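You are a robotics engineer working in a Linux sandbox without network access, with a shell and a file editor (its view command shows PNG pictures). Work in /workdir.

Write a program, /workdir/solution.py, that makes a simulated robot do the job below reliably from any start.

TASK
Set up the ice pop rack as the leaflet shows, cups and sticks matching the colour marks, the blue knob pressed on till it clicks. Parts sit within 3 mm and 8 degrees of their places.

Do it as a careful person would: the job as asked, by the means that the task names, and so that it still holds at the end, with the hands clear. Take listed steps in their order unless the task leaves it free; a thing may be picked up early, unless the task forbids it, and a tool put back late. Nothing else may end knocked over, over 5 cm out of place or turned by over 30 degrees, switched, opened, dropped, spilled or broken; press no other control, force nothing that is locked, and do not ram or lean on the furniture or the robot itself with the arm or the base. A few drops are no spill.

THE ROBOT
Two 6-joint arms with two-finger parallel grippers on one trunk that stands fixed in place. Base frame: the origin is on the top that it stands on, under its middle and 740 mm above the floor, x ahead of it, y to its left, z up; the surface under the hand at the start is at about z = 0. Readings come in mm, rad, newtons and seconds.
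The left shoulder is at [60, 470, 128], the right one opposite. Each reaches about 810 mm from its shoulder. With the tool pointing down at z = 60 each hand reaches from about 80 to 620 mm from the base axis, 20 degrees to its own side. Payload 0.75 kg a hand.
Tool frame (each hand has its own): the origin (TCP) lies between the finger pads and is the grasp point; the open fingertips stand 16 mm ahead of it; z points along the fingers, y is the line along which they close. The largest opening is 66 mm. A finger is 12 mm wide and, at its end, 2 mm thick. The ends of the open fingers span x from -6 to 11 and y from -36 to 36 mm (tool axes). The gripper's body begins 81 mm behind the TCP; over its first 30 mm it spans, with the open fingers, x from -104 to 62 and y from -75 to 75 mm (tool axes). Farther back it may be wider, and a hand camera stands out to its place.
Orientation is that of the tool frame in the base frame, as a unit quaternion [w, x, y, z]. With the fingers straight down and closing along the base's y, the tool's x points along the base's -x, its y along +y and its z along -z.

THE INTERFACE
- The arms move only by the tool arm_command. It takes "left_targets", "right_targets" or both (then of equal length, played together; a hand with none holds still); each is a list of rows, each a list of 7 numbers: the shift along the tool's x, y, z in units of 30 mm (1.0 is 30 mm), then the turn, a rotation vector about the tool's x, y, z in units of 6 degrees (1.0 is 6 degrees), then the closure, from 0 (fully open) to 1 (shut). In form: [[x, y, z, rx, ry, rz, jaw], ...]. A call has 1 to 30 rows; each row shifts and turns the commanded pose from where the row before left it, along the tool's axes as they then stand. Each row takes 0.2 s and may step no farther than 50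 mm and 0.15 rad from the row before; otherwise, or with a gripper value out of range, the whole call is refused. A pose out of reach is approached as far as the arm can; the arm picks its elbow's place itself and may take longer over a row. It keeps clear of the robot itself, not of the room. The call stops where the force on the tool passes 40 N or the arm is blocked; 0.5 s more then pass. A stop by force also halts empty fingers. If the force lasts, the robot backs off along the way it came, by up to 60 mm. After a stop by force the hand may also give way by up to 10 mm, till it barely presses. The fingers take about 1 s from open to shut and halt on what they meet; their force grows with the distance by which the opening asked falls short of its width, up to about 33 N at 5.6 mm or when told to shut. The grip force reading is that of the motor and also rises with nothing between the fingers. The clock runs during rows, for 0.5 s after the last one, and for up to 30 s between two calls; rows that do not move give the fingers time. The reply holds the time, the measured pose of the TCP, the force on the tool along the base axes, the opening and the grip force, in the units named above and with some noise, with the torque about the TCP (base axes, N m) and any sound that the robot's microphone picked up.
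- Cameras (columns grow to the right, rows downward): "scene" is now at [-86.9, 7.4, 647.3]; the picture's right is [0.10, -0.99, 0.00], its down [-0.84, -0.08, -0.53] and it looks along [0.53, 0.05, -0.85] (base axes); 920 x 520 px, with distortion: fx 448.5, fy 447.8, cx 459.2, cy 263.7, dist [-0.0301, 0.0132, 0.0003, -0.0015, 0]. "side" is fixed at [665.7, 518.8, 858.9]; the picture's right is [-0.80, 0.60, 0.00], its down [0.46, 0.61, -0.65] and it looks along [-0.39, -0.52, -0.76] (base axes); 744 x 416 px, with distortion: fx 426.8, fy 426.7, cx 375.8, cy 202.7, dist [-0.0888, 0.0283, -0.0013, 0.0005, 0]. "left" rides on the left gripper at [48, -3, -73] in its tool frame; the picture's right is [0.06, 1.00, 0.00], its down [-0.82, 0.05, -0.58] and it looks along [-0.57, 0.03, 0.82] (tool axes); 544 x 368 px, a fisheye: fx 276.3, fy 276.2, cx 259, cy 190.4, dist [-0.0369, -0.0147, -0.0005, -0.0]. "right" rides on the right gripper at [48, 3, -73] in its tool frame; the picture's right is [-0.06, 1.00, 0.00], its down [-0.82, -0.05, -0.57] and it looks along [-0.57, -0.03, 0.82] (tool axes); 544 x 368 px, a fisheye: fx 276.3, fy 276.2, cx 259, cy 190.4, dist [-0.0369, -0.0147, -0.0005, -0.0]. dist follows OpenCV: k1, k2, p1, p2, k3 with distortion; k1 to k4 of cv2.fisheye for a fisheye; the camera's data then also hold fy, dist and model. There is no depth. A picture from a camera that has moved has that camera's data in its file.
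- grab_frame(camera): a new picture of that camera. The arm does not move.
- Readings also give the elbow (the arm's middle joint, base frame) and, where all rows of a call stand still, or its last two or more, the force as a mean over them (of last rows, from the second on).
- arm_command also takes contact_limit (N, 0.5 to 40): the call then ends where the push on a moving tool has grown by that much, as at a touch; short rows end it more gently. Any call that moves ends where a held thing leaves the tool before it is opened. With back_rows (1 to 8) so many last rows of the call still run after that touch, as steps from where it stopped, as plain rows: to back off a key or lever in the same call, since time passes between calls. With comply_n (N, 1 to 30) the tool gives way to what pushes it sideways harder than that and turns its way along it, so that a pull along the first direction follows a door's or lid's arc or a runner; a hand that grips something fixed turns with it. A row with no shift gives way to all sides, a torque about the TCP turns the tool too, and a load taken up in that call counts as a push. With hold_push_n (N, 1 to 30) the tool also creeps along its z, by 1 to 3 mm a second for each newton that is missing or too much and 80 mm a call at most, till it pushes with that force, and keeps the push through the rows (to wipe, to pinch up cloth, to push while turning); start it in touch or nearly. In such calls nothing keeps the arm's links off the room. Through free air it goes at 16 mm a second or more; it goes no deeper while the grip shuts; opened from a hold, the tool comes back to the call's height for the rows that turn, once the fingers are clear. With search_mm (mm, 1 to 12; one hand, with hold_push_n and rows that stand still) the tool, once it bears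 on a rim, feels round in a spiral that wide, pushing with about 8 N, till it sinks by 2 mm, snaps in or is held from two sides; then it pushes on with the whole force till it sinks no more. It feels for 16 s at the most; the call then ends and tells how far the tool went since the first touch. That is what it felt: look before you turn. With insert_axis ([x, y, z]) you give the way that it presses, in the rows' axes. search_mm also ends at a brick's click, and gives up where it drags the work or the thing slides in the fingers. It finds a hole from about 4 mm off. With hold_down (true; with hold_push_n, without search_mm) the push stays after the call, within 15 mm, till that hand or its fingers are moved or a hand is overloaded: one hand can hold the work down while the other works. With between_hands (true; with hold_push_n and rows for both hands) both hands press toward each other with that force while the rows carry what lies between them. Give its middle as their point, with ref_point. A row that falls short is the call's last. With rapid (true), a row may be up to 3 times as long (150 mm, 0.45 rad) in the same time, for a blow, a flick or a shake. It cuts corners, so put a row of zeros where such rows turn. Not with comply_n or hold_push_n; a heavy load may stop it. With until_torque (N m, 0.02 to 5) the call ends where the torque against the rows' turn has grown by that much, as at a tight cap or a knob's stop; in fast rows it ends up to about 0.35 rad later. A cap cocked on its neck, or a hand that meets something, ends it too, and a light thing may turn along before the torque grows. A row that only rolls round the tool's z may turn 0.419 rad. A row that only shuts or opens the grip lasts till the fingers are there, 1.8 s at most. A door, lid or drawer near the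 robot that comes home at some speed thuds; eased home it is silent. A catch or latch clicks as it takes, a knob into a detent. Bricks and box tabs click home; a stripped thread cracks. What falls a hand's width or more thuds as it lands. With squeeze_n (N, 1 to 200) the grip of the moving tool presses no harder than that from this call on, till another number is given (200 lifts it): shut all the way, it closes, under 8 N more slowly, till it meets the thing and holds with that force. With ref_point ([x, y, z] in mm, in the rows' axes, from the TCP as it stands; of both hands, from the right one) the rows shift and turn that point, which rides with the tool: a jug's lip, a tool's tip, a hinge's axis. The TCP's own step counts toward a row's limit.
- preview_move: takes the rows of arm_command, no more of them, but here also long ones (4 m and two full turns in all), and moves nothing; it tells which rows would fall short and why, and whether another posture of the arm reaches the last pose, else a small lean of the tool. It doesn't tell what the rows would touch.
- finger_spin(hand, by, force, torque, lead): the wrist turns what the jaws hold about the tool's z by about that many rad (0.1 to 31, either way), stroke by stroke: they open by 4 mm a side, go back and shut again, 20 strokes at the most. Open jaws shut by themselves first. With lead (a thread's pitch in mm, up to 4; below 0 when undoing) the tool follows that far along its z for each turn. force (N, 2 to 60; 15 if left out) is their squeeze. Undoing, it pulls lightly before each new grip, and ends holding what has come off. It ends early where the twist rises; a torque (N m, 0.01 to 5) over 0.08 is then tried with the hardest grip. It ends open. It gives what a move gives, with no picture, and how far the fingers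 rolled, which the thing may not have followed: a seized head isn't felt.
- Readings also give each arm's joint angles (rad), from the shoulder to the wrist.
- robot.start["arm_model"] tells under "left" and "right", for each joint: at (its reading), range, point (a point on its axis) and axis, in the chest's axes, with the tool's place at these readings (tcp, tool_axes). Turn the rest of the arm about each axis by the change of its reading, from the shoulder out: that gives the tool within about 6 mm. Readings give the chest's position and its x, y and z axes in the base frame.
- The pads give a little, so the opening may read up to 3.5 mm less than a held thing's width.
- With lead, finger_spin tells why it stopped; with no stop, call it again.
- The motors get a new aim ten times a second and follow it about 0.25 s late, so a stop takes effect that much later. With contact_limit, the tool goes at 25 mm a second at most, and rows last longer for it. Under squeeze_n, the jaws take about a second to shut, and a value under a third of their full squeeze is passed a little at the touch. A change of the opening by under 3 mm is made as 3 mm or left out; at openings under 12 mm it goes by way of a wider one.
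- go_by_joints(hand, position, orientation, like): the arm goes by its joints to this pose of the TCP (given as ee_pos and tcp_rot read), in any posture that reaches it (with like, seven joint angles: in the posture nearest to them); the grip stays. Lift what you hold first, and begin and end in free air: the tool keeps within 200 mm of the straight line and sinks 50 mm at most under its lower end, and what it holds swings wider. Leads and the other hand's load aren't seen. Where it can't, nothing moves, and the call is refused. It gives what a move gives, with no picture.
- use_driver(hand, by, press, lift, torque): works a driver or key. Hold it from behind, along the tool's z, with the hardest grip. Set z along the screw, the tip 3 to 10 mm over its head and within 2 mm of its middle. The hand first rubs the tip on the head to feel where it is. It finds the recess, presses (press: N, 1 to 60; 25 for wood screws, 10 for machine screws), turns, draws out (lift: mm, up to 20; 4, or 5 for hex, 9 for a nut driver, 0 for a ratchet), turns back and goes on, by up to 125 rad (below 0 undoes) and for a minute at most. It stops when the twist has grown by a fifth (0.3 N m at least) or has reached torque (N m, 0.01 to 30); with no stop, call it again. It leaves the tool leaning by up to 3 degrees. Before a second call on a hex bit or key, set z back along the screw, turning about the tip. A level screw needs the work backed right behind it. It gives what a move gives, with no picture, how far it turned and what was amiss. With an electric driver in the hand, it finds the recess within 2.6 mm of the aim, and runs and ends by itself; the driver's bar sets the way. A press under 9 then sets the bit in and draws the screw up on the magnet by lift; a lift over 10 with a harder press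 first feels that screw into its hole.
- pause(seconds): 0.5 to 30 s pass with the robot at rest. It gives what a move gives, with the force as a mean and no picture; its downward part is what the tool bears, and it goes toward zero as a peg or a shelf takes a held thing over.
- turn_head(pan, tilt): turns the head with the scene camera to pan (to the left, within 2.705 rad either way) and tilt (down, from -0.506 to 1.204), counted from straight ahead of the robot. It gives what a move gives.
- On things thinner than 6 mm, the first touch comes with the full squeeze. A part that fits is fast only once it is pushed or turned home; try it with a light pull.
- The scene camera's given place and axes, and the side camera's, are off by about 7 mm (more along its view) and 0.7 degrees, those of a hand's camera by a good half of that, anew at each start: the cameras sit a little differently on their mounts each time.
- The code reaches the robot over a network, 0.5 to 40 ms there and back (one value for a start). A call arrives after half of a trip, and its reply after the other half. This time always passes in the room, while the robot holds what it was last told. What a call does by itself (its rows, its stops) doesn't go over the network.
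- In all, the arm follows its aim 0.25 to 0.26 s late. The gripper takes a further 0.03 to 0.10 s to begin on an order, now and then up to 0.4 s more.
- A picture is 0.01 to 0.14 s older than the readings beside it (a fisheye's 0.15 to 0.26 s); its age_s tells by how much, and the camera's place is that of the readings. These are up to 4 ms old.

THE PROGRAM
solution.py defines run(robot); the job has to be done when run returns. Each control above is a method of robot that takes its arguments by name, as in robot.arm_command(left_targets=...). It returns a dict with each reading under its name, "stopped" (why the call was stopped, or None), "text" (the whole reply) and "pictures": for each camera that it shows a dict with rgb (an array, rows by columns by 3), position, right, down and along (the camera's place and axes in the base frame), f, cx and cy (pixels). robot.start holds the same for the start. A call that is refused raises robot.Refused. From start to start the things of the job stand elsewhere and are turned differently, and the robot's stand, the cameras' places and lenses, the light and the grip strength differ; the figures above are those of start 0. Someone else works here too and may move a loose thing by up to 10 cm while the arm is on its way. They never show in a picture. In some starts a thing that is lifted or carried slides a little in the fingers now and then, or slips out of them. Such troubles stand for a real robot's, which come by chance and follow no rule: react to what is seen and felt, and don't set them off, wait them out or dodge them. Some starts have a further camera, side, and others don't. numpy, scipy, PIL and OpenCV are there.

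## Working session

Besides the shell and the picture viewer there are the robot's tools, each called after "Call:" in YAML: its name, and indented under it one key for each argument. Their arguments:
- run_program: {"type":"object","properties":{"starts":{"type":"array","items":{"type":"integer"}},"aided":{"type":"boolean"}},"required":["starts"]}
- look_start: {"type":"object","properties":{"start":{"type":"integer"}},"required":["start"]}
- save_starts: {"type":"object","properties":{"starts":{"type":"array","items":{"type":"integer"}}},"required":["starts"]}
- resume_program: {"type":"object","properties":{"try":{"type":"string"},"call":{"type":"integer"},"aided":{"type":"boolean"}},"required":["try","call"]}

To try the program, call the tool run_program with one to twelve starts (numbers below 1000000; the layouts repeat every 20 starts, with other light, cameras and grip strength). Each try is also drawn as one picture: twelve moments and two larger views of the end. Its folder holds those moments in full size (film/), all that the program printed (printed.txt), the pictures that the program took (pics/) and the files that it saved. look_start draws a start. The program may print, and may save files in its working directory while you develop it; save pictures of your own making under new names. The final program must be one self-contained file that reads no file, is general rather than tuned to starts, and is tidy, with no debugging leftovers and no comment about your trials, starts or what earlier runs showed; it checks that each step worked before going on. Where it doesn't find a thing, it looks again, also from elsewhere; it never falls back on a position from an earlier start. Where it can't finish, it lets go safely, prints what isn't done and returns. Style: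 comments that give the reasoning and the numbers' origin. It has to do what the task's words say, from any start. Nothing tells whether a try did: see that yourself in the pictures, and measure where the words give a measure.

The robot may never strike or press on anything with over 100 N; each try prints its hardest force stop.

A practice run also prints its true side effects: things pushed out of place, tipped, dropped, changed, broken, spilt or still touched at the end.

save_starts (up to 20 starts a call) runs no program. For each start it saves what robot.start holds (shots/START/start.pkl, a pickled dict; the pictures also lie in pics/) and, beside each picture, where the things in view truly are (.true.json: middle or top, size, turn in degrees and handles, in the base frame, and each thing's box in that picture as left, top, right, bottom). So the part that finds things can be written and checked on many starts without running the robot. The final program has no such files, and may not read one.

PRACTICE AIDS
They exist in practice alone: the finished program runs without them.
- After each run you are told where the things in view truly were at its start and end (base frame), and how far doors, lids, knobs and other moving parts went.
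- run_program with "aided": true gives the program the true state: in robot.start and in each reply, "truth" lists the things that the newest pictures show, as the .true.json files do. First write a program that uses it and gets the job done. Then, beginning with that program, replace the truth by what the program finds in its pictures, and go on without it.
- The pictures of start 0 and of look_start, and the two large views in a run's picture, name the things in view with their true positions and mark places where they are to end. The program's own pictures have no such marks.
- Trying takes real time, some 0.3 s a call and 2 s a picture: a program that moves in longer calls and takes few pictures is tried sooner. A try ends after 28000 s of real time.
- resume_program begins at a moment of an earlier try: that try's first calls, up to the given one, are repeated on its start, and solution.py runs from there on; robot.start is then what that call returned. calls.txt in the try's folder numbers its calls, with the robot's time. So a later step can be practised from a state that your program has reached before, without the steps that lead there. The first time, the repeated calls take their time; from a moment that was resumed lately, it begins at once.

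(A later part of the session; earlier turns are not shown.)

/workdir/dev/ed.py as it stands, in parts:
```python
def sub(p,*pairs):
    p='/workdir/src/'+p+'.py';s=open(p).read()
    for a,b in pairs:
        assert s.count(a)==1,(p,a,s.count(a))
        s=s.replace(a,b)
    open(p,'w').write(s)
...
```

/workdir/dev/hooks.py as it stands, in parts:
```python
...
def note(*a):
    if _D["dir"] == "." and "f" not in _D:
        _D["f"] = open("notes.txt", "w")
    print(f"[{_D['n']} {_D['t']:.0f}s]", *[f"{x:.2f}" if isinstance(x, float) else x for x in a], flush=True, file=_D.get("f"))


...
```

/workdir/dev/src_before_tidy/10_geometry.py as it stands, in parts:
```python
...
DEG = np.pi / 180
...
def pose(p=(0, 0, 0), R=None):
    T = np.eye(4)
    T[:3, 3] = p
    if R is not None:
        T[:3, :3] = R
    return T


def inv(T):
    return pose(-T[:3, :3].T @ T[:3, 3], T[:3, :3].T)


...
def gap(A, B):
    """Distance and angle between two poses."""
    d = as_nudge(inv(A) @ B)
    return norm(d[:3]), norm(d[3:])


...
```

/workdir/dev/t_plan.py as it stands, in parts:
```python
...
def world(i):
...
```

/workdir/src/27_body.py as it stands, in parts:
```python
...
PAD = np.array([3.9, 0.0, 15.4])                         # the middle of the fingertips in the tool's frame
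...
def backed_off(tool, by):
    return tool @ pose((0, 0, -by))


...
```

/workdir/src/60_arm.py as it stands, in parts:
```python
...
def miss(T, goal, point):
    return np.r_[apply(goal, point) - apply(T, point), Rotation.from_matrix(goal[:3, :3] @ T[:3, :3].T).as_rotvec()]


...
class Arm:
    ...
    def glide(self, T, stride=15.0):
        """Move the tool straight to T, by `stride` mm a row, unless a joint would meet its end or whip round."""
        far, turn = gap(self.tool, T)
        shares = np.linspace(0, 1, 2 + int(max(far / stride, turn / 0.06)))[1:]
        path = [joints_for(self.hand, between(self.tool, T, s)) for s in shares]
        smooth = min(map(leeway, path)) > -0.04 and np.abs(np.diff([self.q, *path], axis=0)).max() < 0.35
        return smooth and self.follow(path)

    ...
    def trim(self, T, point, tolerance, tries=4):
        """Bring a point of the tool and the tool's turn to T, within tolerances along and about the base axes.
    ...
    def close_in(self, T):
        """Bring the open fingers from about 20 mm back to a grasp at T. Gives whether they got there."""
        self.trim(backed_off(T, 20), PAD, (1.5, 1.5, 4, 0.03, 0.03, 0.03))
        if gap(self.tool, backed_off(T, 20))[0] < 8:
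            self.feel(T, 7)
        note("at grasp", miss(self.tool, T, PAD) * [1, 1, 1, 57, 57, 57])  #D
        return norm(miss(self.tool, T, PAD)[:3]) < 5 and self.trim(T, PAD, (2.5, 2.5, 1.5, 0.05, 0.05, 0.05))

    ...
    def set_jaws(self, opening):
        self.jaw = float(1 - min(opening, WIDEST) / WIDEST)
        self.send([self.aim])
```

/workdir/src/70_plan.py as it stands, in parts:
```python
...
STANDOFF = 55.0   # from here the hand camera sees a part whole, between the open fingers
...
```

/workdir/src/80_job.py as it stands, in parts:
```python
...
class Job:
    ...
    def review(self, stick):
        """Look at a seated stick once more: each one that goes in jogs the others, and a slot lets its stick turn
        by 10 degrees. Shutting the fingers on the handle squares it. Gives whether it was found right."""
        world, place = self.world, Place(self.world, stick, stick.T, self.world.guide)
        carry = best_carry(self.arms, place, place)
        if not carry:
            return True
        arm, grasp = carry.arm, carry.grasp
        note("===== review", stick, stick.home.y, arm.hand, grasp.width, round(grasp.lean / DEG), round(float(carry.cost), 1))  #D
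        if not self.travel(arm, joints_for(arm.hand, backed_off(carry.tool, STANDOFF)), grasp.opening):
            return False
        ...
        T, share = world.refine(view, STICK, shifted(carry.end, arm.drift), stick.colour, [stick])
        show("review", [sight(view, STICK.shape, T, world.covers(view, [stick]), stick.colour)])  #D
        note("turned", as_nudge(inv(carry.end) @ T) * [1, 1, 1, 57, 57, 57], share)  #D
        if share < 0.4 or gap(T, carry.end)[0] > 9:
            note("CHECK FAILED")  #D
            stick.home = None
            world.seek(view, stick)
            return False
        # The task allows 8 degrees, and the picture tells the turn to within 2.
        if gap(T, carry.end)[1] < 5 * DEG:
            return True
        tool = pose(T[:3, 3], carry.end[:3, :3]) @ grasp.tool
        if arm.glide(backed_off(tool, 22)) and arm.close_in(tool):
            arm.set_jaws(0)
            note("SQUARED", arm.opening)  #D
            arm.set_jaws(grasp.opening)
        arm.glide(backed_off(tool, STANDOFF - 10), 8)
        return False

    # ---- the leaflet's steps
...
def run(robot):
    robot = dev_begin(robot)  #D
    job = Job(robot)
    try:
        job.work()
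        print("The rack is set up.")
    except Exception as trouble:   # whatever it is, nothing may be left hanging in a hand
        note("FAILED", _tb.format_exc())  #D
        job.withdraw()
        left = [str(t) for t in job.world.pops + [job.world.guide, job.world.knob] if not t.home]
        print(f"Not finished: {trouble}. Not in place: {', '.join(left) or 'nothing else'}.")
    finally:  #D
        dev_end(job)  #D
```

```bash
cd /workdir; cat dev/x_twist.py; sed -n 272,322p src/80_job.py; cat src/70_plan.py
```

```text
_fill = Job.fill_seats
def fill_seats(job):
    _fill(job)
    if hasattr(job, "twisted"): return
    job.twisted = True
    w = job.world
    for y, sign in ((-70, 1), (-32, -1), (32, 0.5), (108, -1)):
        thing = next(t for t in w.pops if t.kind is STICK and t.home and t.home.y == y)
        place = Place(w, thing, thing.T, w.guide)
        carry = best_carry(job.arms, place, place); arm = carry.arm
        job.travel(arm, joints_for(arm.hand, backed_off(carry.tool, STANDOFF)), 38)
        view = job.look(arm)
        T, share = w.refine(view, STICK, carry.end, thing.colour, [thing])
        tool = pose(T[:3, 3], carry.end[:3, :3]) @ carry.grasp.tool
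        arm.glide(backed_off(tool, 20)); arm.close_in(tool)
        arm.set_jaws(0)
        arm.glide(T @ pose(R=rot_z(sign * 13 * DEG)) @ inv(T) @ arm.tool)
        note("twisted", y, miss(tool, arm.tool, PAD) * [1, 1, 1, 57, 57, 57], arm.opening)
        arm.set_jaws(40)
        arm.glide(backed_off(arm.tool, STANDOFF - 10), 8)
    job.survey()
Job.fill_seats = fill_seats
        return seen

    def insert(self, arm, place, nominal):
        """Line the held part up over its seat by sight, and feel it down. Gives whether it went in."""
        kind = arm.load.kind
        entry, foot = ENTRIES[kind], -2 * kind.hull.half[2] * UP
        seat = shifted(nominal, arm.drift)

        def look_again():
            nonlocal seat
            view = self.look(arm)
            self.see_grip(arm, view)
            seen = self.see_holder(arm, view, place.holder, nominal)
            show("aim", [self.last, sight(view, arm.load.kind.shape, arm.tool @ arm.grip, view.covers[-2:-1], arm.load.colour)])  #D
            seat = seat if seen is None else seen

        def tool_for(z):
            return seat @ pose((*aside, z)) @ inv(arm.grip)

        def hover():
            """Where the shoulder's arc through the mouth of the seat begins; from 10 mm up the foot doesn't hide it."""
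            return tool_at(arm.hand, swung(arm.hand, joints_for(arm.hand, tool_for(entry.height - 2)), 12))

        def offset():
            return apply(inv(seat) @ arm.tool @ arm.grip, foot) - foot

        def height():
            return offset()[2]

        def astray():
            note("error", miss(arm.tool, hover(), apply(arm.grip, foot)) * [1, 1, 1, 57, 57, 57])  #D
            return np.abs(miss(arm.tool, hover(), apply(arm.grip, foot)) / entry.tolerance).max()

        # The guide hides the whole rack under it, so the rack is looked at past its side.
        over = arm.tool
        if kind is GUIDE:
            arm.glide(shifted(over, -50 * nominal[:3, 0]))
        look_again()
        if kind is GUIDE:
            arm.glide(over)
        # The seat lies a mm or so from where it is seen. Each miss tells where it is not, and the next aim
        # is the spot with the most belief within the play.
        spots = np.array(list(itertools.product(np.arange(-5, 5.1, 0.5), repeat=2)))
        belief = (1 + (spots ** 2).sum(1) / 4) ** -3
        covered = np.exp(-(((spots[:, None] - spots) / entry.play) ** 2).sum(2))
        for _ in range(10):
            aside = spots[np.argmax(covered @ belief)]
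            note("aside", aside)  #D
            room = room_for(arm, shifted(nominal, (entry.enough - 2) * UP) @ inv(arm.grip), arm.width + 6, place.others)
            if room < -1 or not arm.glide(hover(), 10):
                return False
# ---------------------------------------------------------------- choosing grasps and ways

# `tool` is the tool's pose in the part's frame. `lean` turns it about the line along which the fingers close,
# from straight above the part; where it is positive the hand camera is underneath.
Grasp = collections.namedtuple("Grasp", "tool width opening lean cost")


def grasps(kind, holds):
    """Each hold is (closing axis, width, z of the faces' middle, how far the tips pass that, cost)."""
    found = []
    for (axis, width, z, depth, cost), lean in itertools.product(holds, range(-170, 181, 10)):
        closing = np.eye(3)[axis]
        R = np.column_stack([np.cross(closing, -UP), closing, -UP]) @ rot_y(-lean * DEG)
        tool = pose(z * UP + depth * R[:, 2] - R @ PAD, R)
        if clearance([(PALM, tool)], [(kind.hull, np.eye(4))]) > 0:
            found.append(Grasp(tool, width, min(width + 14, WIDEST), lean * DEG, cost))
    return found


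# The tips stop short of a flange's or a handle's lower edge, since that comes to lie on the rack.
GRASPS = {CUP: grasps(CUP, [(0, 52, -5.5, 3, 0), (1, 32, -5.5, 3, 0.8), (0, 42, -52, 2, 2), (1, 22, -52, 2, 2)]),
          STICK: grasps(STICK, [(0, 24, -14, 6, 0), (0, 24, -14, 3, 0.5), (0, 24, -14, 0, 1.5), (1, 12, -12, 4, 1.5),
                                (0, 10.8, -45, 3, 3), (0, 10.8, -70, 3, 3.5)]),
          KNOB: grasps(KNOB, [(0, 26, -5.7, 6, 0), (0, 26, -5.7, 2, 1), (0, 17, -19, 2, 2)]),
          GUIDE: grasps(GUIDE, [(0, 56, -4, 7, 0), (0, 56, -4, 2.5, 1)])}
STANDOFF = 55.0   # from here the hand camera sees a part whole, between the open fingers
PARKED = np.array([0.0, -0.57, 2.09, 0.0, 1.62, 0.0])   # folded over its foot, out of the scene camera's way

# One carry: the poses of the tool as it takes the part, and of the part as it is let go.
Carry = collections.namedtuple("Carry", "arm grasp tool place end cost")


def tool_pose(at, camera_side, lean):
    """The tool pointing down with its camera toward a heading, and leaning that way."""
    return pose(at, rot_z(camera_side) @ rot_x(np.pi) @ rot_y(-lean))


def awkwardness(hand, tool, rise):
    """What it costs to work at a pose, coming along the fingers or from `rise` above; infinite out of reach.
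    Near a straight elbow half a mm takes 20 mrad at the joints, and the arm gets jerky."""
    lean = np.arccos(np.clip(-tool[2, 2], -1, 1))
    if lean > 65 * DEG or abs(tool[2, 1]) > 0.6:
        return np.inf
    q = joints_for(hand, tool)
    room, elbow = leeway(q), q[2]
    for other in (backed_off(tool, STANDOFF), shifted(tool, rise * UP)):
        there = joints_for(hand, other)
        room, elbow = min(room, leeway(there)), min(elbow, there[2])
        if room < 0.06 or np.abs(there - q).max() > 1.2:
            return np.inf
    return ((lean / (40 * DEG)) ** 4 + 2 * max(0.3 - room, 0) + 12 * max(0.9 - elbow, 0) ** 2
            + 0.1 * abs(q[5]) + 0.2 * abs(q[3]))


class Place:
    """A pose in which a part stands or could be put down, and what each grasp costs there."""

    def __init__(self, world, thing, T, holder=None, penalty=0.0):
        self.world, self.kind, self.T, self.holder, self.penalty = world, thing.kind, T, holder, penalty
        self.others = world.bodies([thing]) + [(STAND, np.eye(4))]
        # `rise` is the lift that takes the part 10 mm clear of all that is under and beside it.
        # A stick that stands has its blade in a slot, whether that has been seen or not.
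        beside, least = world.bodies([thing, world.leaflet]), 66 if thing.kind is STICK and tilt(T) < 7 * DEG else 30
        self.rise = next((h for h in range(least, 140, 4)
                          if clearance([(self.kind.hull, shifted(T, h * UP))], beside, 10) >= 10), 140)
        self.reached, self.cleared = {}, {}

    def reachable(self, arm):
        """{index of a grasp: [(cost, the part's pose)]} by reach and lean alone."""
        if arm not in self.reached:
            self.reached[arm] = found = {}
            for (i, grasp), T in itertools.product(enumerate(GRASPS[self.kind]), self.kind.alike(self.T)):
                tool = T @ grasp.tool
                cost = awkwardness(arm.hand, tool, self.rise)
                if cost < np.inf and self.world.is_indoors(tool):
                    if self.holder and self.kind in LEAN_COSTS:
                        cost += np.interp(grasp.lean / DEG, *LEAN_COSTS[self.kind])
                    found.setdefault(i, []).append((cost + self.world.bad_luck(tool), T))
        return self.reached[arm]

    def cost(self, arm, i):
        """(cost, the part's pose) of grasp i with clearances counted in; the cost is infinite where it collides."""
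        if (arm, i) not in self.cleared:
            grasp, best = GRASPS[self.kind][i], (np.inf, None)
            for cost, T in sorted(self.reachable(arm).get(i, ()), key=lambda c: c[0]):
                if cost < best[0]:
                    room = room_for(arm, T @ grasp.tool, grasp.opening, self.others)
                    best = min(best, (cost + 0.25 * max(7 - room, 0) if room > 0.5 else np.inf, T), key=lambda c: c[0])
            self.cleared[arm, i] = best
        return self.cleared[arm, i]


def room_for(arm, tool, opening, others):
    """The least clearance of the open hand at a pose and on its way there. The table's level is known
    three times as well as the places of things."""
    room = 7.0
    for back in (0, 20, STANDOFF):
        bodies = arm_bodies(arm.hand, joints_for(arm.hand, backed_off(tool, back)), opening)
        room = min(room, max(lowest(bodies[:3]) * np.array([1, 3])), arm_clearance(bodies, others, 7))
        if room < 0:
            break
    return room


def best_carry(arms, start, end):
    """The cheapest way to take a part from one place to another in one grip, or None."""
    if not arms:
        return None
    options = []
    for arm in arms:
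        here, there = start.reachable(arm), end.reachable(arm)
        options += [(GRASPS[start.kind][i].cost + min(c for c, _ in here[i]) + min(c for c, _ in there[i]), arm, i)
                    for i in here if i in there]
    best = None
    for bound, arm, i in sorted(options, key=lambda o: o[0]):
        if best and bound >= best.cost:
            break
        grasp, (take, T) = GRASPS[start.kind][i], start.cost(arm, i)
        if take < np.inf:
            put, at = end.cost(arm, i)
            if put < np.inf and (not best or grasp.cost + take + put < best.cost):
                best = Carry(arm, grasp, T @ grasp.tool, end, at, grasp.cost + take + put)
    return best


def openness(world, thing, points):
    """How far points on the table are from everything but that thing, and their worth as places for it:
    that room up to 90 mm, less what they lie beyond the easy reach of either arm."""
    points = np.c_[points[:, :2], np.full(len(points), 40)]
    room = np.minimum(world.inside_table(points) - 60, STAND.distance(points) - 30)
    for shape, T in world.bodies([thing]):
        edges = ConvexHull(apply(T, shape.corners)[:, :2]).equations
        room = np.minimum(room, (points[:, :2] @ edges[:, :2].T + edges[:, 2]).max(1))
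    reach = np.max([norm(points - shoulder(hand), axis=1) for hand in SIDES], 0)
    return room, np.minimum(room, 90) - 0.5 * np.maximum(reach - 540, 0)


def free_spots(world, thing, count=5):
    grid = np.array(list(itertools.product(range(90, 520, 20), range(-400, 401, 20))))
    room, worth = openness(world, thing, grid)
    worth[room < thing.kind.hull.half[:2].max() + 22] = -np.inf
    spots = []
    while len(spots) < count and worth.max() > -np.inf:
        spots.append(grid[worth.argmax()])
        worth[norm(grid - spots[-1], axis=1) < 70] = -np.inf
    return spots


def stopovers(world, thing, lying):
    """Places where a part can be put down to be taken anew: standing ones, or lying ones too."""
    kind, places = thing.kind, []
    if kind is STICK:
        # A stick stands only in a slot, and one in a slot of its own colour would be a step out of turn.
        for holder, T in world.sockets(STICK, [thing]):
            y = apply(inv(world.rack.T), T[:3, 3])[1]
            if holder is not world.guide or world.marks[np.abs(np.array(SLOTS) - y).argmin()] != thing.colour:
                places.append(Place(world, thing, T, holder, 1.5))
    for R, rarity in kind.lies if lying else kind.lies[:1]:
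        upright = R[2, 2] > 0.999
        if upright or lying and abs(R[2, 2]) < 0.35:
            span = 2 * np.pi / kind.spins if upright else 2 * np.pi
            for xy, yaw in itertools.product(free_spots(world, thing), np.arange(0, span - 0.01, 30 * DEG)):
                places.append(Place(world, thing, kind.resting(rot_z(yaw) @ R, xy), None, 1 + rarity))
    return places


def best_route(world, arms, thing, goal):
    """The carries that take a part to the goal at least cost, by way of up to two stopovers; or None."""
    def total(route):
        return sum(c.cost + c.place.penalty + 2 for c in route)

    start = Place(world, thing, world.settled(thing))
    direct = best_carry(arms, start, goal)
    routes = [[direct]] if direct else []
    for lying in (False, True):
        if routes and min(map(total, routes)) < (12 if lying else 5.5):
            break
        places = stopovers(world, thing, lying)
        lasts = {p: best_carry(arms, p, goal) for p in places}
        lasts = sorted(((c.cost, p, c) for p, c in lasts.items() if c), key=lambda l: l[0])
        routes += [[first, last] for _, p, last in lasts[:16] if (first := best_carry(arms, start, p))]
        if lying and min(map(total, routes), default=np.inf) > 16:
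            firsts = sorted((c for p in places if (c := best_carry(arms, start, p))), key=lambda c: c.cost)
            routes += [[first, second, last] for first in firsts[:12] for _, p, last in lasts[:10]
                       if (second := best_carry(arms, first.place, p))]
    return min(routes, key=total, default=None)


def top_of(kind, T):
    """The highest point of a part over the middle of its flange, handle or cap."""
    above = apply(T, kind.hull.pieces[0].mean(0)) + 200 * UP
    return above - UP * kind.hull.ray_entry(apply(inv(T), above), -T[2:3, :3]).min()


def best_drag(world, arms, thing):
    """The arm, the tool's pose and the shift that draw a part farthest into the open; or None."""
    T, others = world.settled(thing), world.bodies([thing]) + [(STAND, np.eye(4))]
    hull, tips = thing.kind.hull, top_of(thing.kind, T)

    def room(by):
        return clearance([(hull, shifted(T, by + 2 * UP))], others, 5)

    shifts, least = [], room(0) - 1.5
    for angle in np.arange(0, 360, 15) * DEG:
        steps = (far * rot_z(angle)[:, 0] for far in range(15, 181, 15))
        shifts += list(itertools.takewhile(lambda by: room(by) > least, steps))[1:]
    tools = [shifted(tool := tool_pose(tips, side * DEG, lean * DEG), -tool[:3, :3] @ PAD)
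             for side, lean in itertools.product(range(0, 360, 15), range(-45, 46, 15))]

    def cost(arm, tool):
        cost = awkwardness(arm.hand, tool, 30) + world.bad_luck(tool)
        return cost if cost < np.inf and world.is_indoors(tool) and room_for(arm, tool, 0, others) > 3 else np.inf

    starts = sorted(((cost(arm, tool), arm, tool) for arm in arms for tool in tools), key=lambda s: s[0])
    starts = [s for s in starts[:25] if s[0] < np.inf]
    for by in sorted(shifts, key=lambda by: 0.1 * norm(by) - openness(world, thing, (tips + by)[None])[1][0]):
        for _, arm, tool in starts:
            if all(cost(arm, shifted(tool, share * by)) < np.inf for share in (1, 0.66, 0.33)):
                return arm, tool, by
    return None


def raised(hand, q, by):
    """The angles that lift the tool straight up as far as the arm can, and by the shoulder alone for the rest."""
    tool = tool_at(hand, q)
    for lift in range(by, 0, -20):
        there = joints_for(hand, shifted(tool, lift * UP))
        if leeway(there) > 0 and np.abs(there - q).max() < 1:
            q, by = there, by - lift
            break
    return swung(hand, q, by)


def way_between(arm, goal, opening, others):
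    """Joint angles, a row apart, that take the arm to the goal clear of everything; or None."""
    def state(q):
        bodies = arm.bodies(q, opening)
        return bodies[0][1][:3, 3], arm_clearance(bodies, others, 25), lowest(bodies[:3] + bodies[5:])

    def is_clear(q, margin, height):
        # Near its ends the way may be as tight and as low as they are.
        at, room, low = state(q)
        return (room > min(margin, *(r + 0.006 * margin * norm(at - p) for p, r, _ in ends)) - 3
                and low > min(height, *(z + 0.7 * norm((at - p)[:2]) for p, _, z in ends)) - 8)

    def rows(a, b):
        far, turn = gap(tool_at(arm.hand, a), tool_at(arm.hand, b))
        count = 1 + int(max(far / 32, turn / 0.11, np.abs(b - a).max() / 0.11))
        return list(np.linspace(a, b, count + 1)[1:])

    start = arm.q
    ends = state(start), state(goal)
    folded = np.r_[(start[0] + goal[0]) / 2, PARKED[1:5], (start[5] + goal[5]) / 2]
    vias = [], [folded], [raised(arm.hand, folded, 100)]
    heights = sorted(itertools.product((0, 50, 100, 170), repeat=2), key=sum)
    # A good way keeps 25 mm off what is known, and 110 mm up, over any part that someone may have moved.
    for (margin, height), via, (up, down) in itertools.product(((25, 110), (12, 40)), vias, heights):
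        corners = ([start] + [raised(arm.hand, start, up)] * (up > 0) + via
                   + [raised(arm.hand, goal, down)] * (down > 0) + [goal])
        path = [q for a, b in zip(corners, corners[1:]) for q in rows(a, b)]
        if all(is_clear(q, margin, height) for q in path[2::3] + path[::3] + path[1::3]):
            # The last row is cut up so that the arm eases in.
            before = ([start] + path)[-2]
            return path[:-1] + [before + share * (goal - before) for share in (0.6, 0.9, 1)]
    return None
```

```bash
cd /workdir; sed -n 1,56p runs/026_start103/notes.txt; cat dev/t_trouble.py; cat dev/build.py; cat dev/ed.py
```

```text
[0 775s] ===== the red stick [ 252.25 -315.24   48.1 ] -108 [('right', 24, 10, 0.2)]
[2 780s] hover [ 252.25 -317.3    48.48] tilt 0
[2 780s] seen off by [-0.04  0.05  0.79  0.45  0.05 -0.62]
[4 782s] near [ 252.15 -316.86   48.88] tilt 0
[4 782s] seen off by [ 0.17 -0.08  0.4  -0.39 -0.11  0.99]
[5 783s] feel 7.00 7.19 22.37 [ 0.66  2.76 -6.82] [0.2, -1.9, 6.0]
[6 784s] feel 14.00 14.73 22.37 [ -0.16   3.86 -14.33] [-2.1, -0.9, 5.2]
[7 785s] feel 21.00 21.21 22.37 [  0.9    5.14 -20.65] [-0.2, -0.6, 7.2]
[8 786s] feel 22.16 22.79 22.37 [  0.91   5.04 -22.26] [1.8, -0.8, 6.9]
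[8 786s] at grasp [ 0.19 -1.55  0.18  0.17  0.09 -0.28]
[9 787s] width 22.70 [ 0.71 -2.01  0.37 -0.02 -0.03 -0.45]
[12 795s] grip [ 0.68 -0.13 -0.74 -0.06  0.36 -0.23] 0.69 0.69
[12 795s] holder [ 0.78  0.    1.04 -0.   -0.02 -0.07] 0.88 [0.4 0.4 1. ]
[12 795s] aside [0. 0.]
[15 797s] grip [ 0.13  0.03 -0.19  0.   -0.06 -0.07] 0.68 0.68
[15 797s] holder [ 0.84 -0.28  1.15 -0.05 -0.03 -0.12] 0.90 [0.39 0.34 0.79]
[15 797s] error [ 0.84 -0.33  0.82 -0.07  0.13 -0.15]
[16 799s] feel 9.00 10.78 17.09 [  0.33   0.53 -10.78] [-12.5, -15.6, -5.9]
[17 800s] feel 13.00 11.58 17.09 [  0.94   1.23 -11.58] [-0.5, -1.8, 4.4]
[18 801s] feel 17.00 16.67 17.09 [  0.85   0.85 -16.67] [-7.8, -7.6, -2.2]
[18 801s] dipped [ 1.26  0.43 48.53] [-7.8, -7.6, -2.2]
[19 802s] feel 12.00 11.71 37.50 [  0.16  -0.24 -11.7 ] [13.4, 17.2, 4.3]
[20 803s] feel 24.00 25.82 37.50 [  0.44   0.02 -25.82] [-4.1, -5.1, 0.4]
[21 804s] feel 35.68 35.93 37.50 [  1.1    0.05 -35.91] [1.3, 1.8, 4.9]
[22 806s] feel 37.26 37.24 37.50 [  1.31  -0.04 -37.22] [1.5, 3.1, 5.9]
[22 806s] down [-0.29  0.1  11.29] [1.5, 3.1, 5.9]
[23 807s] feel 4.00 2.68 8.29 [ 0.32  0.21 -2.7 ] [6.7, 7.6, 3.7]
[24 808s] feel 8.00 6.00 8.29 [ 0.14 -0.18 -6.01] [6.6, 7.6, 4.0]
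[25 809s] feel 10.29 10.07 8.29 [  0.37  -0.35 -10.09] [1.3, 3.0, 5.2]
[25 809s] down [-0.52 -0.12  1.17] [1.3, 3.0, 5.2]
[28 813s] holder [ 0.35 -0.36  1.76 -0.05  0.   -0.08] 0.85 [0.45 0.39 1.24]
[28 813s] share 0.87
[28 813s] check the red stick [ 0.87  0.37 -0.51] 0.85 0.65 0.61
[30 818s] survey lost []
[34 826s] feel 7.00 6.47 20.17 [-0.16  2.71 -5.9 ] [2.0, 1.1, 5.6]
[35 827s] feel 14.00 13.75 20.17 [ -0.41   4.73 -12.91] [1.5, 0.1, 4.9]
[36 828s] feel 20.42 22.33 20.17 [ -0.87   6.45 -21.4 ] [-5.1, -6.9, 0.5]
[36 828s] at grasp [ 0.17  0.48  2.45  0.3  -0.18 -0.05]
[40 833s] twisted -70 [-0.06  0.41  0.75  0.39  0.68 10.86] 23.00
[47 848s] feel 7.00 6.27 20.20 [ 0.11 -1.62 -6.09] [3.3, -3.4, 6.6]
[48 850s] feel 14.00 14.17 20.20 [ -0.49  -4.34 -13.49] [1.5, -1.3, 4.6]
[49 851s] feel 20.03 19.32 20.20 [ -0.38  -6.25 -18.28] [3.4, -3.8, 5.9]
[50 852s] feel 21.03 20.86 20.20 [ -0.58  -6.36 -19.88] [3.9, -3.0, 5.6]
[50 852s] at grasp [-0.28 -0.57  0.92 -0.04  0.07 -0.21]
[52 855s] twisted -32 [  0.27  -0.04  -1.42  -0.19   0.6  -10.51] 22.70
[58 862s] feel 7.00 8.01 21.15 [-0.29 -0.62 -8.  ] [3.1, -2.7, 6.7]
[59 864s] feel 14.00 14.41 21.15 [ -0.38  -1.04 -14.4 ] [3.9, -4.1, 6.5]
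[60 865s] feel 20.74 20.89 21.15 [  0.43  -2.86 -20.69] [3.4, -3.3, 6.9]
[60 865s] at grasp [-0.35  0.19 -0.29  0.05 -0.16 -0.41]
[62 867s] twisted 32 [ 0.2  -0.12 -0.51 -0.09  0.25  7.04] 23.40
[68 875s] feel 7.00 7.19 19.79 [ 0.21 -0.72 -7.2 ] [3.2, -1.2, 5.8]
[69 876s] feel 14.00 13.95 19.79 [  0.42  -1.74 -13.89] [3.1, -2.0, 5.7]
[70 877s] feel 19.84 19.99 19.79 [  0.73  -2.55 -19.89] [3.2, -2.4, 6.6]
[70 877s] at grasp [-0.48 -1.65  0.54 -0.2   0.12  0.07]
[72 880s] twisted 108 [ -0.5    1.16   0.15  -0.05   0.   -12.85] 23.80
[76 888s] survey lost []
# python t_trouble.py RUN... : the stages that did not go as planned
import sys,glob,re
for r in sys.argv[1:]:
  r,*s=r.split('/')
  for f in sorted(glob.glob(f'/workdir/runs/{int(r):03d}_start{s[0] if s else "*"}/notes.txt')):
    txt=open(f).read();st=re.split(r'(?m)^(?=.*=====)',txt);out=[];n=0;held=0
    for k,b in enumerate(st):
        L=[re.sub(r' +',' ',l) for l in b.strip().split('\n')]
        bad=[l for l in L if re.search(r"CHECK FAILED|SLIPPED|no way|hunt|stop |REFUSED|lost \['|FAILED",l)]
        h=sum('held back' in l for l in L);held+=h
        if k and 'drag' not in L[0] and 'now lost' not in L[0]:
            n+=1
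            if not any(' grip ' in l or 'SLIPPED' in l for l in L): bad+=['  NOT TAKEN: '+' | '.join(l.split('] ',1)[1] for l in L[1:] if re.search('seen off|at grasp|width|check',l))[-200:]]
        if 'drag' in L[0]:
            d=[l for l in L if 'dragged' in l]
            if not d or abs(float(d[0].split('[')[2].split()[2]))>4: bad+=d or ['  not dragged']
        if h>2: bad.append(f'  held back {h} times')
        if bad: out+=[L[0][:150].replace('===== ','')]+['     '+l[:230] for l in bad]
    last=txt.strip().split('\n')[-1]
    print('#',f.split('/')[3],n,'stages',held,'held back',last.split(']')[0]+']');[print('  ',o) for o in out]
# python dev/build.py [final] [RUN:CALL] [extra.py]
import glob,sys,pickle
s=''.join(open(f).read() for f in sorted(glob.glob('/workdir/src/*.py')))
if 'final' in sys.argv: s=''.join(l for l in s.splitlines(True) if not l.rstrip().endswith('#D'))
else:
    s+=open('/workdir/dev/hooks.py').read()
    for a in sys.argv[1:]:
        if ':' in a:
            from util import rundir;r,c=a.split(':');c=int(c);S=pickle.load(open(rundir(r)+'/states.pkl','rb'))
            if c not in S: sys.exit(f'states: {list(S)}')
            s+=f'\nRESUME={S[c]!r}\n'
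        elif a.endswith('.py'): s+='\n'+open(a).read()
compile(s,'solution','exec');open('/workdir/solution.py','w').write(s);print(len(s.splitlines()),'lines')
def sub(p,*pairs):
    p='/workdir/src/'+p+'.py';s=open(p).read()
    for a,b in pairs:
        assert s.count(a)==1,(p,a,s.count(a))
        s=s.replace(a,b)
    open(p,'w').write(s)
def span(p,a,b,new):
    p='/workdir/src/'+p+'.py';s=open(p).read()
    assert s.count(a)==1,(a,s.count(a))
    i=s.index(a);j=s.index(b,i) if b else len(s)
    open(p,'w').write(s[:i]+new+s[j:])
```

```bash
cd /workdir/dev; cat ../src/10_geometry.py; cat hooks.py
```

```text
# ---------------------------------------------------------------- geometry
# Poses are 4 x 4 matrices, lengths mm, angles rad.

DEG = np.pi / 180
UP = np.array([0.0, 0.0, 1.0])


def rot_x(a):
    c, s = np.cos(a), np.sin(a)
    return np.array([[1, 0, 0], [0, c, -s], [0, s, c]])


def rot_y(a):
    c, s = np.cos(a), np.sin(a)
    return np.array([[c, 0, s], [0, 1, 0], [-s, 0, c]])


def rot_z(a):
    c, s = np.cos(a), np.sin(a)
    return np.array([[c, -s, 0], [s, c, 0], [0, 0, 1]])


def pose(p=(0, 0, 0), R=None):
    T = np.eye(4)
    T[:3, 3] = p
    if R is not None:
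        T[:3, :3] = R
    return T


def inv(T):
    return pose(-T[:3, :3].T @ T[:3, 3], T[:3, :3].T)


def apply(T, points):
    return np.asarray(points, float) @ T[:3, :3].T + T[:3, 3]


def shifted(T, by):
    return pose(T[:3, 3] + by, T[:3, :3])


def nudge(d):
    """The pose of a shift d[:3] with a rotation vector d[3:]."""
    return pose(d[:3], cv2.Rodrigues(np.array(d[3:6], float))[0])


def as_nudge(T):
    return np.r_[T[:3, 3], Rotation.from_matrix(T[:3, :3]).as_rotvec()]


def gap(A, B):
    """Distance and angle between two poses."""
    d = as_nudge(inv(A) @ B)
    return norm(d[:3]), norm(d[3:])


def between(A, B, share):
    return A @ nudge(share * as_nudge(inv(A) @ B))


def unit(v):
    v = np.asarray(v, float)
    return v / np.maximum(norm(v, axis=-1, keepdims=True), 1e-12)


def wrap(a, period=2 * np.pi):
    return (a + period / 2) % period - period / 2


def heading(v):
    return np.arctan2(v[1], v[0])


def tilt(T):
    return np.arccos(np.clip(T[2, 2], -1, 1))


def leans(T):
    """Whether a part stands aslant, as it can only against something."""
    return 8 * DEG < tilt(T) < 40 * DEG




# ---------------------------------------------------------------- development only
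import pickle as _pickle, time as _time, traceback as _tb, os as _os
np.set_printoptions(suppress=True, linewidth=200, precision=2)
_D = {"n": 0, "t": 0, "log": [], "pic": 0, "t0": _time.time(), "truth": None, "dir": "."}


def note(*a):
    if _D["dir"] == "." and "f" not in _D:
        _D["f"] = open("notes.txt", "w")
    print(f"[{_D['n']} {_D['t']:.0f}s]", *[f"{x:.2f}" if isinstance(x, float) else x for x in a], flush=True, file=_D.get("f"))


def show(name, sights):
    if not sights or _D["dir"] is None:
        return
    v = sights[0].view
    k = 2 if v.fisheye else 1.5
    im = cv2.resize(v.rgb, None, fx=k, fy=k, interpolation=cv2.INTER_CUBIC)
    for s in sights:
        e = Edges(s, 3)
        if len(e.points):
            for p, b in zip(e.start, e.choose(s.seen, 1.0)[1]):
                cv2.circle(im, tuple(int(round(x)) for x in ((p + .5) * k - .5) * 8), 7, (255, 0, 255) if b < .3 else (0, 0, 255), -1, cv2.LINE_AA, 3)
    cv2.imwrite(f"{_D['dir']}/v{_D['n']:04d}_{name}.jpg", (im[::-1, ::-1] if v.fisheye else im)[..., ::-1], [1, 80])


def show_world(name, w, v, thing=None):
    ts = [t for t in w.known() if t.kind is not BATTENS and (not v.fisheye or norm(t.middle - v.T[:3, 3]) < 400)]
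    show(name, [sight(v, t.kind.shape, t.T, w.covers(v, [t])) for t in ts])
    lost = [str(t) for t in w.loose if t.T is None and not t.held]
    if thing is not None and thing.T is not None:
        tr = [t for t in _D["truth"] or [] if t["name"].endswith(thing.kind.name)]
        tr = min(tr, key=lambda t: norm(thing.middle - t["centre"]), default=None)
        note(name, thing.middle, f"tilt {tilt(thing.T) / DEG:.0f}", *(["true off", thing.middle - tr["centre"], tr["tilt"]] if tr else []), *(["lost", lost] if lost else []))
    else:
        note(name, "lost", lost)


class _Spy:
    def __init__(s, robot):
        s._r, s.start, s.Refused = robot, robot.start, robot.Refused
        s._add("start", {}, robot.start)

    def _add(s, n, k, r):
        d = {a: b for a, b in r.items() if a != "pictures"}
        d["pictures"] = {c: dict(p, rgb=cv2.imencode(".png", p["rgb"])[1]) for c, p in r.get("pictures", {}).items()}
        _D["log"].append((n, k, d, None))
        _D["t"] = r.get("time_s", _D["t"])
        if "truth" in r and n == "grab_frame":
            _D["truth"] = r["truth"]["things"] if isinstance(r["truth"], dict) else r["truth"]
        extra = [l for l in r.get("text", "").split("\n") if "sound" in l or "hear" in l or "microphone" in l]
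        if extra:
            note("SOUND", extra)

    def __getattr__(s, n):
        def f(**k):
            _D["n"] += 1
            try:
                r = getattr(s._r, n)(**k)
            except s.Refused as e:
                note("REFUSED", n, e)
                _D["log"].append((n, k, {"refused": str(e)}, None))
                raise
            s._add(n, k, r)
            return r
        return f


def dev_begin(robot):
    return _Spy(robot)


def dev_end(job):
    note("real", _time.time() - _D["t0"], "cpu", _time.process_time(), "pictures", sum(l[0] == "grab_frame" for l in _D["log"]))
    if _D["dir"] == ".":
        _pickle.dump(_D["log"], open("log.pkl", "wb"))


def dev_state(job):
    w = job.world
    seats = job.seats()
    return dict(arms=[(a.offsets, a.mount, a.lag.weights, a.lag.spread, a.aim, a.adrift, a.jaw) for a in job.arms],
                things=[(t.T, seats.index(t.home) if t.home else None) for t in [w.rack, w.leaflet, w.battens] + w.loose],
                marks=w.marks, table=w.table, head=job.head_error)


def dev_dump(job):
    _D.setdefault("states", {})[_D["n"]] = _pickle.dumps(dev_state(job))
    if _D["dir"] == ".":
        _pickle.dump(_D["states"], open("states.pkl", "wb"))


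def dev_resume(job):
    if "RESUME" not in globals():
        return False
    s, w = _pickle.loads(RESUME), job.world
    w.marks, w.table, job.head_error = s["marks"], s["table"], s["head"]
    for a, v in zip(job.arms, s["arms"]):
        a.offsets, a.mount, a.lag.weights, a.lag.spread, a.aim, a.adrift, a.jaw = v
    for t, (T, h) in zip([w.rack, w.leaflet, w.battens] + w.loose, s["things"]):
        t.T, t.home = T, None if h is None else job.seats()[h]
    if "EXPERIMENT" in globals():
        EXPERIMENT(job)
    return True
```

```bash
cd /workdir/dev; cat > _e.py <<'EOF'
from ed import *
sub('80_job',
('''by 10 degrees. Shutting the fingers on the handle squares it. Gives whether it was found right."""''',
 '''by 10 degrees. One that stands askew is gripped and turned square. Gives whether it was found right."""'''),
('''        # The task allows 8 degrees, and the picture tells the turn to within 2.
        if gap(T, carry.end)[1] < 5 * DEG:
            return True
        tool = pose(T[:3, 3], carry.end[:3, :3]) @ grasp.tool
        if arm.glide(backed_off(tool, 22)) and arm.close_in(tool):
            arm.set_jaws(0)
            note("SQUARED", arm.opening)  #D
            arm.set_jaws(grasp.opening)
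        arm.glide(backed_off(tool, STANDOFF - 10), 8)
        return False
''','''        # The task allows 8 degrees; half of that leaves room for the picture's error and a last jog.
        if gap(T, carry.end)[1] < 4 * DEG:
            return True
        tool, square = T @ grasp.tool, pose(T[:3, 3], carry.end[:3, :3])
        if arm.glide(backed_off(tool, 22)) and arm.close_in(tool):
            arm.set_jaws(0)
            goal = square @ inv(T) @ arm.tool
            arm.glide(goal)
            arm.trim(goal, PAD, (2.5, 2.5, 2.5, 0.05, 0.05, 0.025), 2)
            note("SQUARED", arm.opening, miss(arm.tool, goal, PAD) * [1, 1, 1, 57, 57, 57])  #D
            arm.set_jaws(grasp.opening)
        arm.glide(backed_off(arm.tool, STANDOFF - 10), 8)
        return False
'''),
('''        left = [str(t) for t in job.world.pops + [job.world.guide, job.world.knob] if not t.home]
        print(f"Not finished: {trouble}. Not in place: {', '.join(left) or 'nothing else'}.")
''','''        print(f"Not finished: {trouble}.")
        for thing in job.world.loose:
            if not thing.home:
                print(f"Not in its place: {thing}.")
'''))
EOF
python _e.py; grep -n "self.loose\|self.pops" ../src/50_world.py; python build.py 24/103:532 x_twist.py
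```

```text
39:        self.pops = [Thing(kind, colour) for kind in (CUP, STICK) for colour in 2 * POP_COLOURS]
40:        self.loose = self.rests + [self.guide] + self.pops + [self.knob]
46:        return [t for t in [self.rack, self.leaflet, self.battens] + self.loose if t.T is not None and t not in but]
228:            missing = [t for t in self.loose if t.colour == colour and t.T is None and not t.held]
279:            before = {t: t.T for t in self.loose if t.colour == colour and t.T is not None}
2323 lines
```

```bash
cd /workdir/dev; cat > _e.py <<'EOF'
from ed import *
sub('80_job',
('''        for thing in job.world.loose:
            if not thing.home:
''','''        for thing in job.world.pops + [job.world.guide, job.world.knob]:
            if not thing.home:
'''))
EOF
python _e.py; python build.py 24/103:532 x_twist.py
```

```text
2323 lines
```

Call:
resume_program:
  try: "024_start103"
  call: 532

```text
start 103: the program ran to its end; ended at 981 s after 137 calls; force stops 0; side effects: none; picture: runs/027_start103/film.png
truly, at the start (base frame, mm): red ice pop cup middle [195.0, 329.0, 37.0], turned 173.0 degrees; red ice pop stick middle [253.0, -317.0, 48.0], turned -111.0 degrees; yellow ice pop cup middle [153.0, 166.0, 37.0], turned -55.0 degrees; yellow ice pop stick middle [548.0, -204.0, 48.0], turned -105.0 degrees; green ice pop cup middle [485.0, 44.0, 37.0], turned -133.0 degrees; green ice pop stick middle [290.0, -220.0, 48.0], turned -111.0 degrees; yellow ice pop cup middle [454.0, 241.0, 13.0], turned 36.0 degrees; yellow ice pop stick middle [272.0, -269.0, 48.0], turned -111.0 degrees; green ice pop cup middle [475.0, 361.0, 37.0], turned 72.0 degrees; green ice pop stick middle [521.0, -304.0, 48.0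], turned -105.0 degrees; red ice pop cup middle [52.0, 151.0, 37.0], turned -28.0 degrees; red ice pop stick middle [534.0, -254.0, 48.0], turned -105.0 degrees; stick guide middle [274.0, 15.0, 18.0], turned -89.0 degrees; lock knob middle [417.0, -162.0, 13.0], turned -159.0 degrees; stick rest middle [272.0, -269.0, 31.0], turned -111.0 degrees; cup rest middle [270.0, 355.0, 33.0], turned -90.0 degrees
truly, at the end (base frame, mm): red ice pop cup middle [380.0, 159.0, 49.0], turned 90.0 degrees; red ice pop stick middle [380.0, -58.0, 80.0], turned -90.0 degrees; yellow ice pop cup middle [380.0, 18.0, 49.0], turned -89.0 degrees; yellow ice pop stick middle [380.0, 120.0, 80.0], turned -90.0 degrees; green ice pop cup middle [381.0, -21.0, 49.0], turned -90.0 degrees; green ice pop stick middle [379.0, 82.0, 80.0], turned -87.0 degrees; yellow ice pop cup middle [380.0, 120.0, 49.0], turned 90.0 degrees; yellow ice pop stick middle [380.0, 19.0, 80.0], turned -89.0 degrees; green ice pop cup middle [380.0, 82.0, 49.0], turned -91.0 degrees; green ice pop stick middle [380.0, -19.0, 80.0], turned -90.0 degrees; red ice pop cup middle [380.0, -58.0, 49.0], turned 91.0 degrees; red ice pop stick middle [380.0, 159.0, 80.0], turned -89.0 degrees; stick guide middle [380.0, 50.0, 90.0], turned -90.0 degrees; lock knob middle [380.0, 50.0, 108.0], turned -138.0 degrees; cup rest middle [270.0, 355.0, 33.0], turned -90.0 degrees; cup rest middle [385.0, 355.0, 33.0], turned -90.0 degrees
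The rack is set up.
```

```bash
cd /workdir; grep -nE "review|turned|SQUARED|twisted" runs/027_start103/notes.txt | cut -c1-120; python dev/build.py; sed -i "s/if k and 'drag' not in L\[0\] and/if k and 'drag' not in L[0] and 'review' not in L[0] and/; s/|FAILED\"/|FAILED|SQUARED\"/" dev/t_trouble.py
```

```text
41:[41 834s] twisted -70 [-0.99 -0.34 -1.19  0.18  1.06 11.02] 23.00
46:[52 854s] twisted -32 [  0.21   0.73  -0.75  -0.02   0.86 -10.88] 23.00
51:[62 867s] twisted 32 [-0.94  0.18 -0.3  -0.01 -0.12  5.7 ] 23.00
56:[72 880s] twisted 108 [ -0.79   1.21  -0.58   0.19  -0.21 -12.33] 23.00
58:[76 888s] ===== review the red stick -108 right 24 10 0.20
59:[78 894s] turned [ 0.72 -0.29  1.01  0.07 -0.06 -0.08] 0.87
60:[78 894s] ===== review the green stick -70 right 24 20 0.60
61:[80 895s] turned [ 0.38 -0.86  1.03  0.2   0.09  8.76] 0.87
67:[91 909s] SQUARED 22.70 [-0.   -0.47  0.18 -0.05  0.    0.28]
68:[93 912s] ===== review the yellow stick -32 left 24 20 0.60
69:[96 921s] turned [ 0.24 -0.42 -0.32 -0.03 -0.14 -9.06] 0.77
74:[103 930s] SQUARED 23.00 [ 1.24 -0.4  -0.01  0.19 -0.   -0.03]
75:[105 932s] ===== review the green stick 32 left 24 10 0.20
76:[107 934s] turned [-0.65  0.46  0.74  0.27 -0.15  1.35] 0.78
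77:[107 934s] ===== review the yellow stick 70 left 24 10 0.20
78:[109 936s] turned [-0.12 -0.42  0.41  0.01 -0.16  0.02] 0.62
79:[109 936s] ===== review the red stick 108 left 24 10 0.20
80:[111 938s] turned [-1.08  0.15 -0.14  0.16  0.05 -7.93] 0.89
86:[118 947s] SQUARED 22.70 [-0.49 -0.69 -0.39 -0.05  0.45 -0.39]
88:[122 954s] ===== review the red stick -108 right 24 10 0.20
89:[124 960s] turned [-0.17  0.06  0.79  0.09  0.01  0.5 ] 0.89
90:[124 960s] ===== review the green stick -70 right 24 20 0.60
91:[126 962s] turned [ 0.23 -1.1   0.81  0.16 -0.07  0.13] 0.87
92:[126 962s] ===== review the yellow stick -32 left 24 20 0.60
93:[129 971s] turned [-0.24 -0.39  0.17  0.   -0.06  0.49] 0.77
94:[129 971s] ===== review the green stick 32 left 24 10 0.20
95:[131 973s] turned [-0.81  0.54  0.52  0.2  -0.11  2.1 ] 0.83
96:[131 973s] ===== review the yellow stick 70 left 24 10 0.20
97:[133 975s] turned [-0.43 -0.12  0.48  0.02 -0.06  0.22] 0.61
98:[133 975s] ===== review the red stick 108 left 24 10 0.20
99:[135 976s] turned [-0.01  1.26  0.26  0.21 -0.05  0.61] 0.90
2298 lines
```

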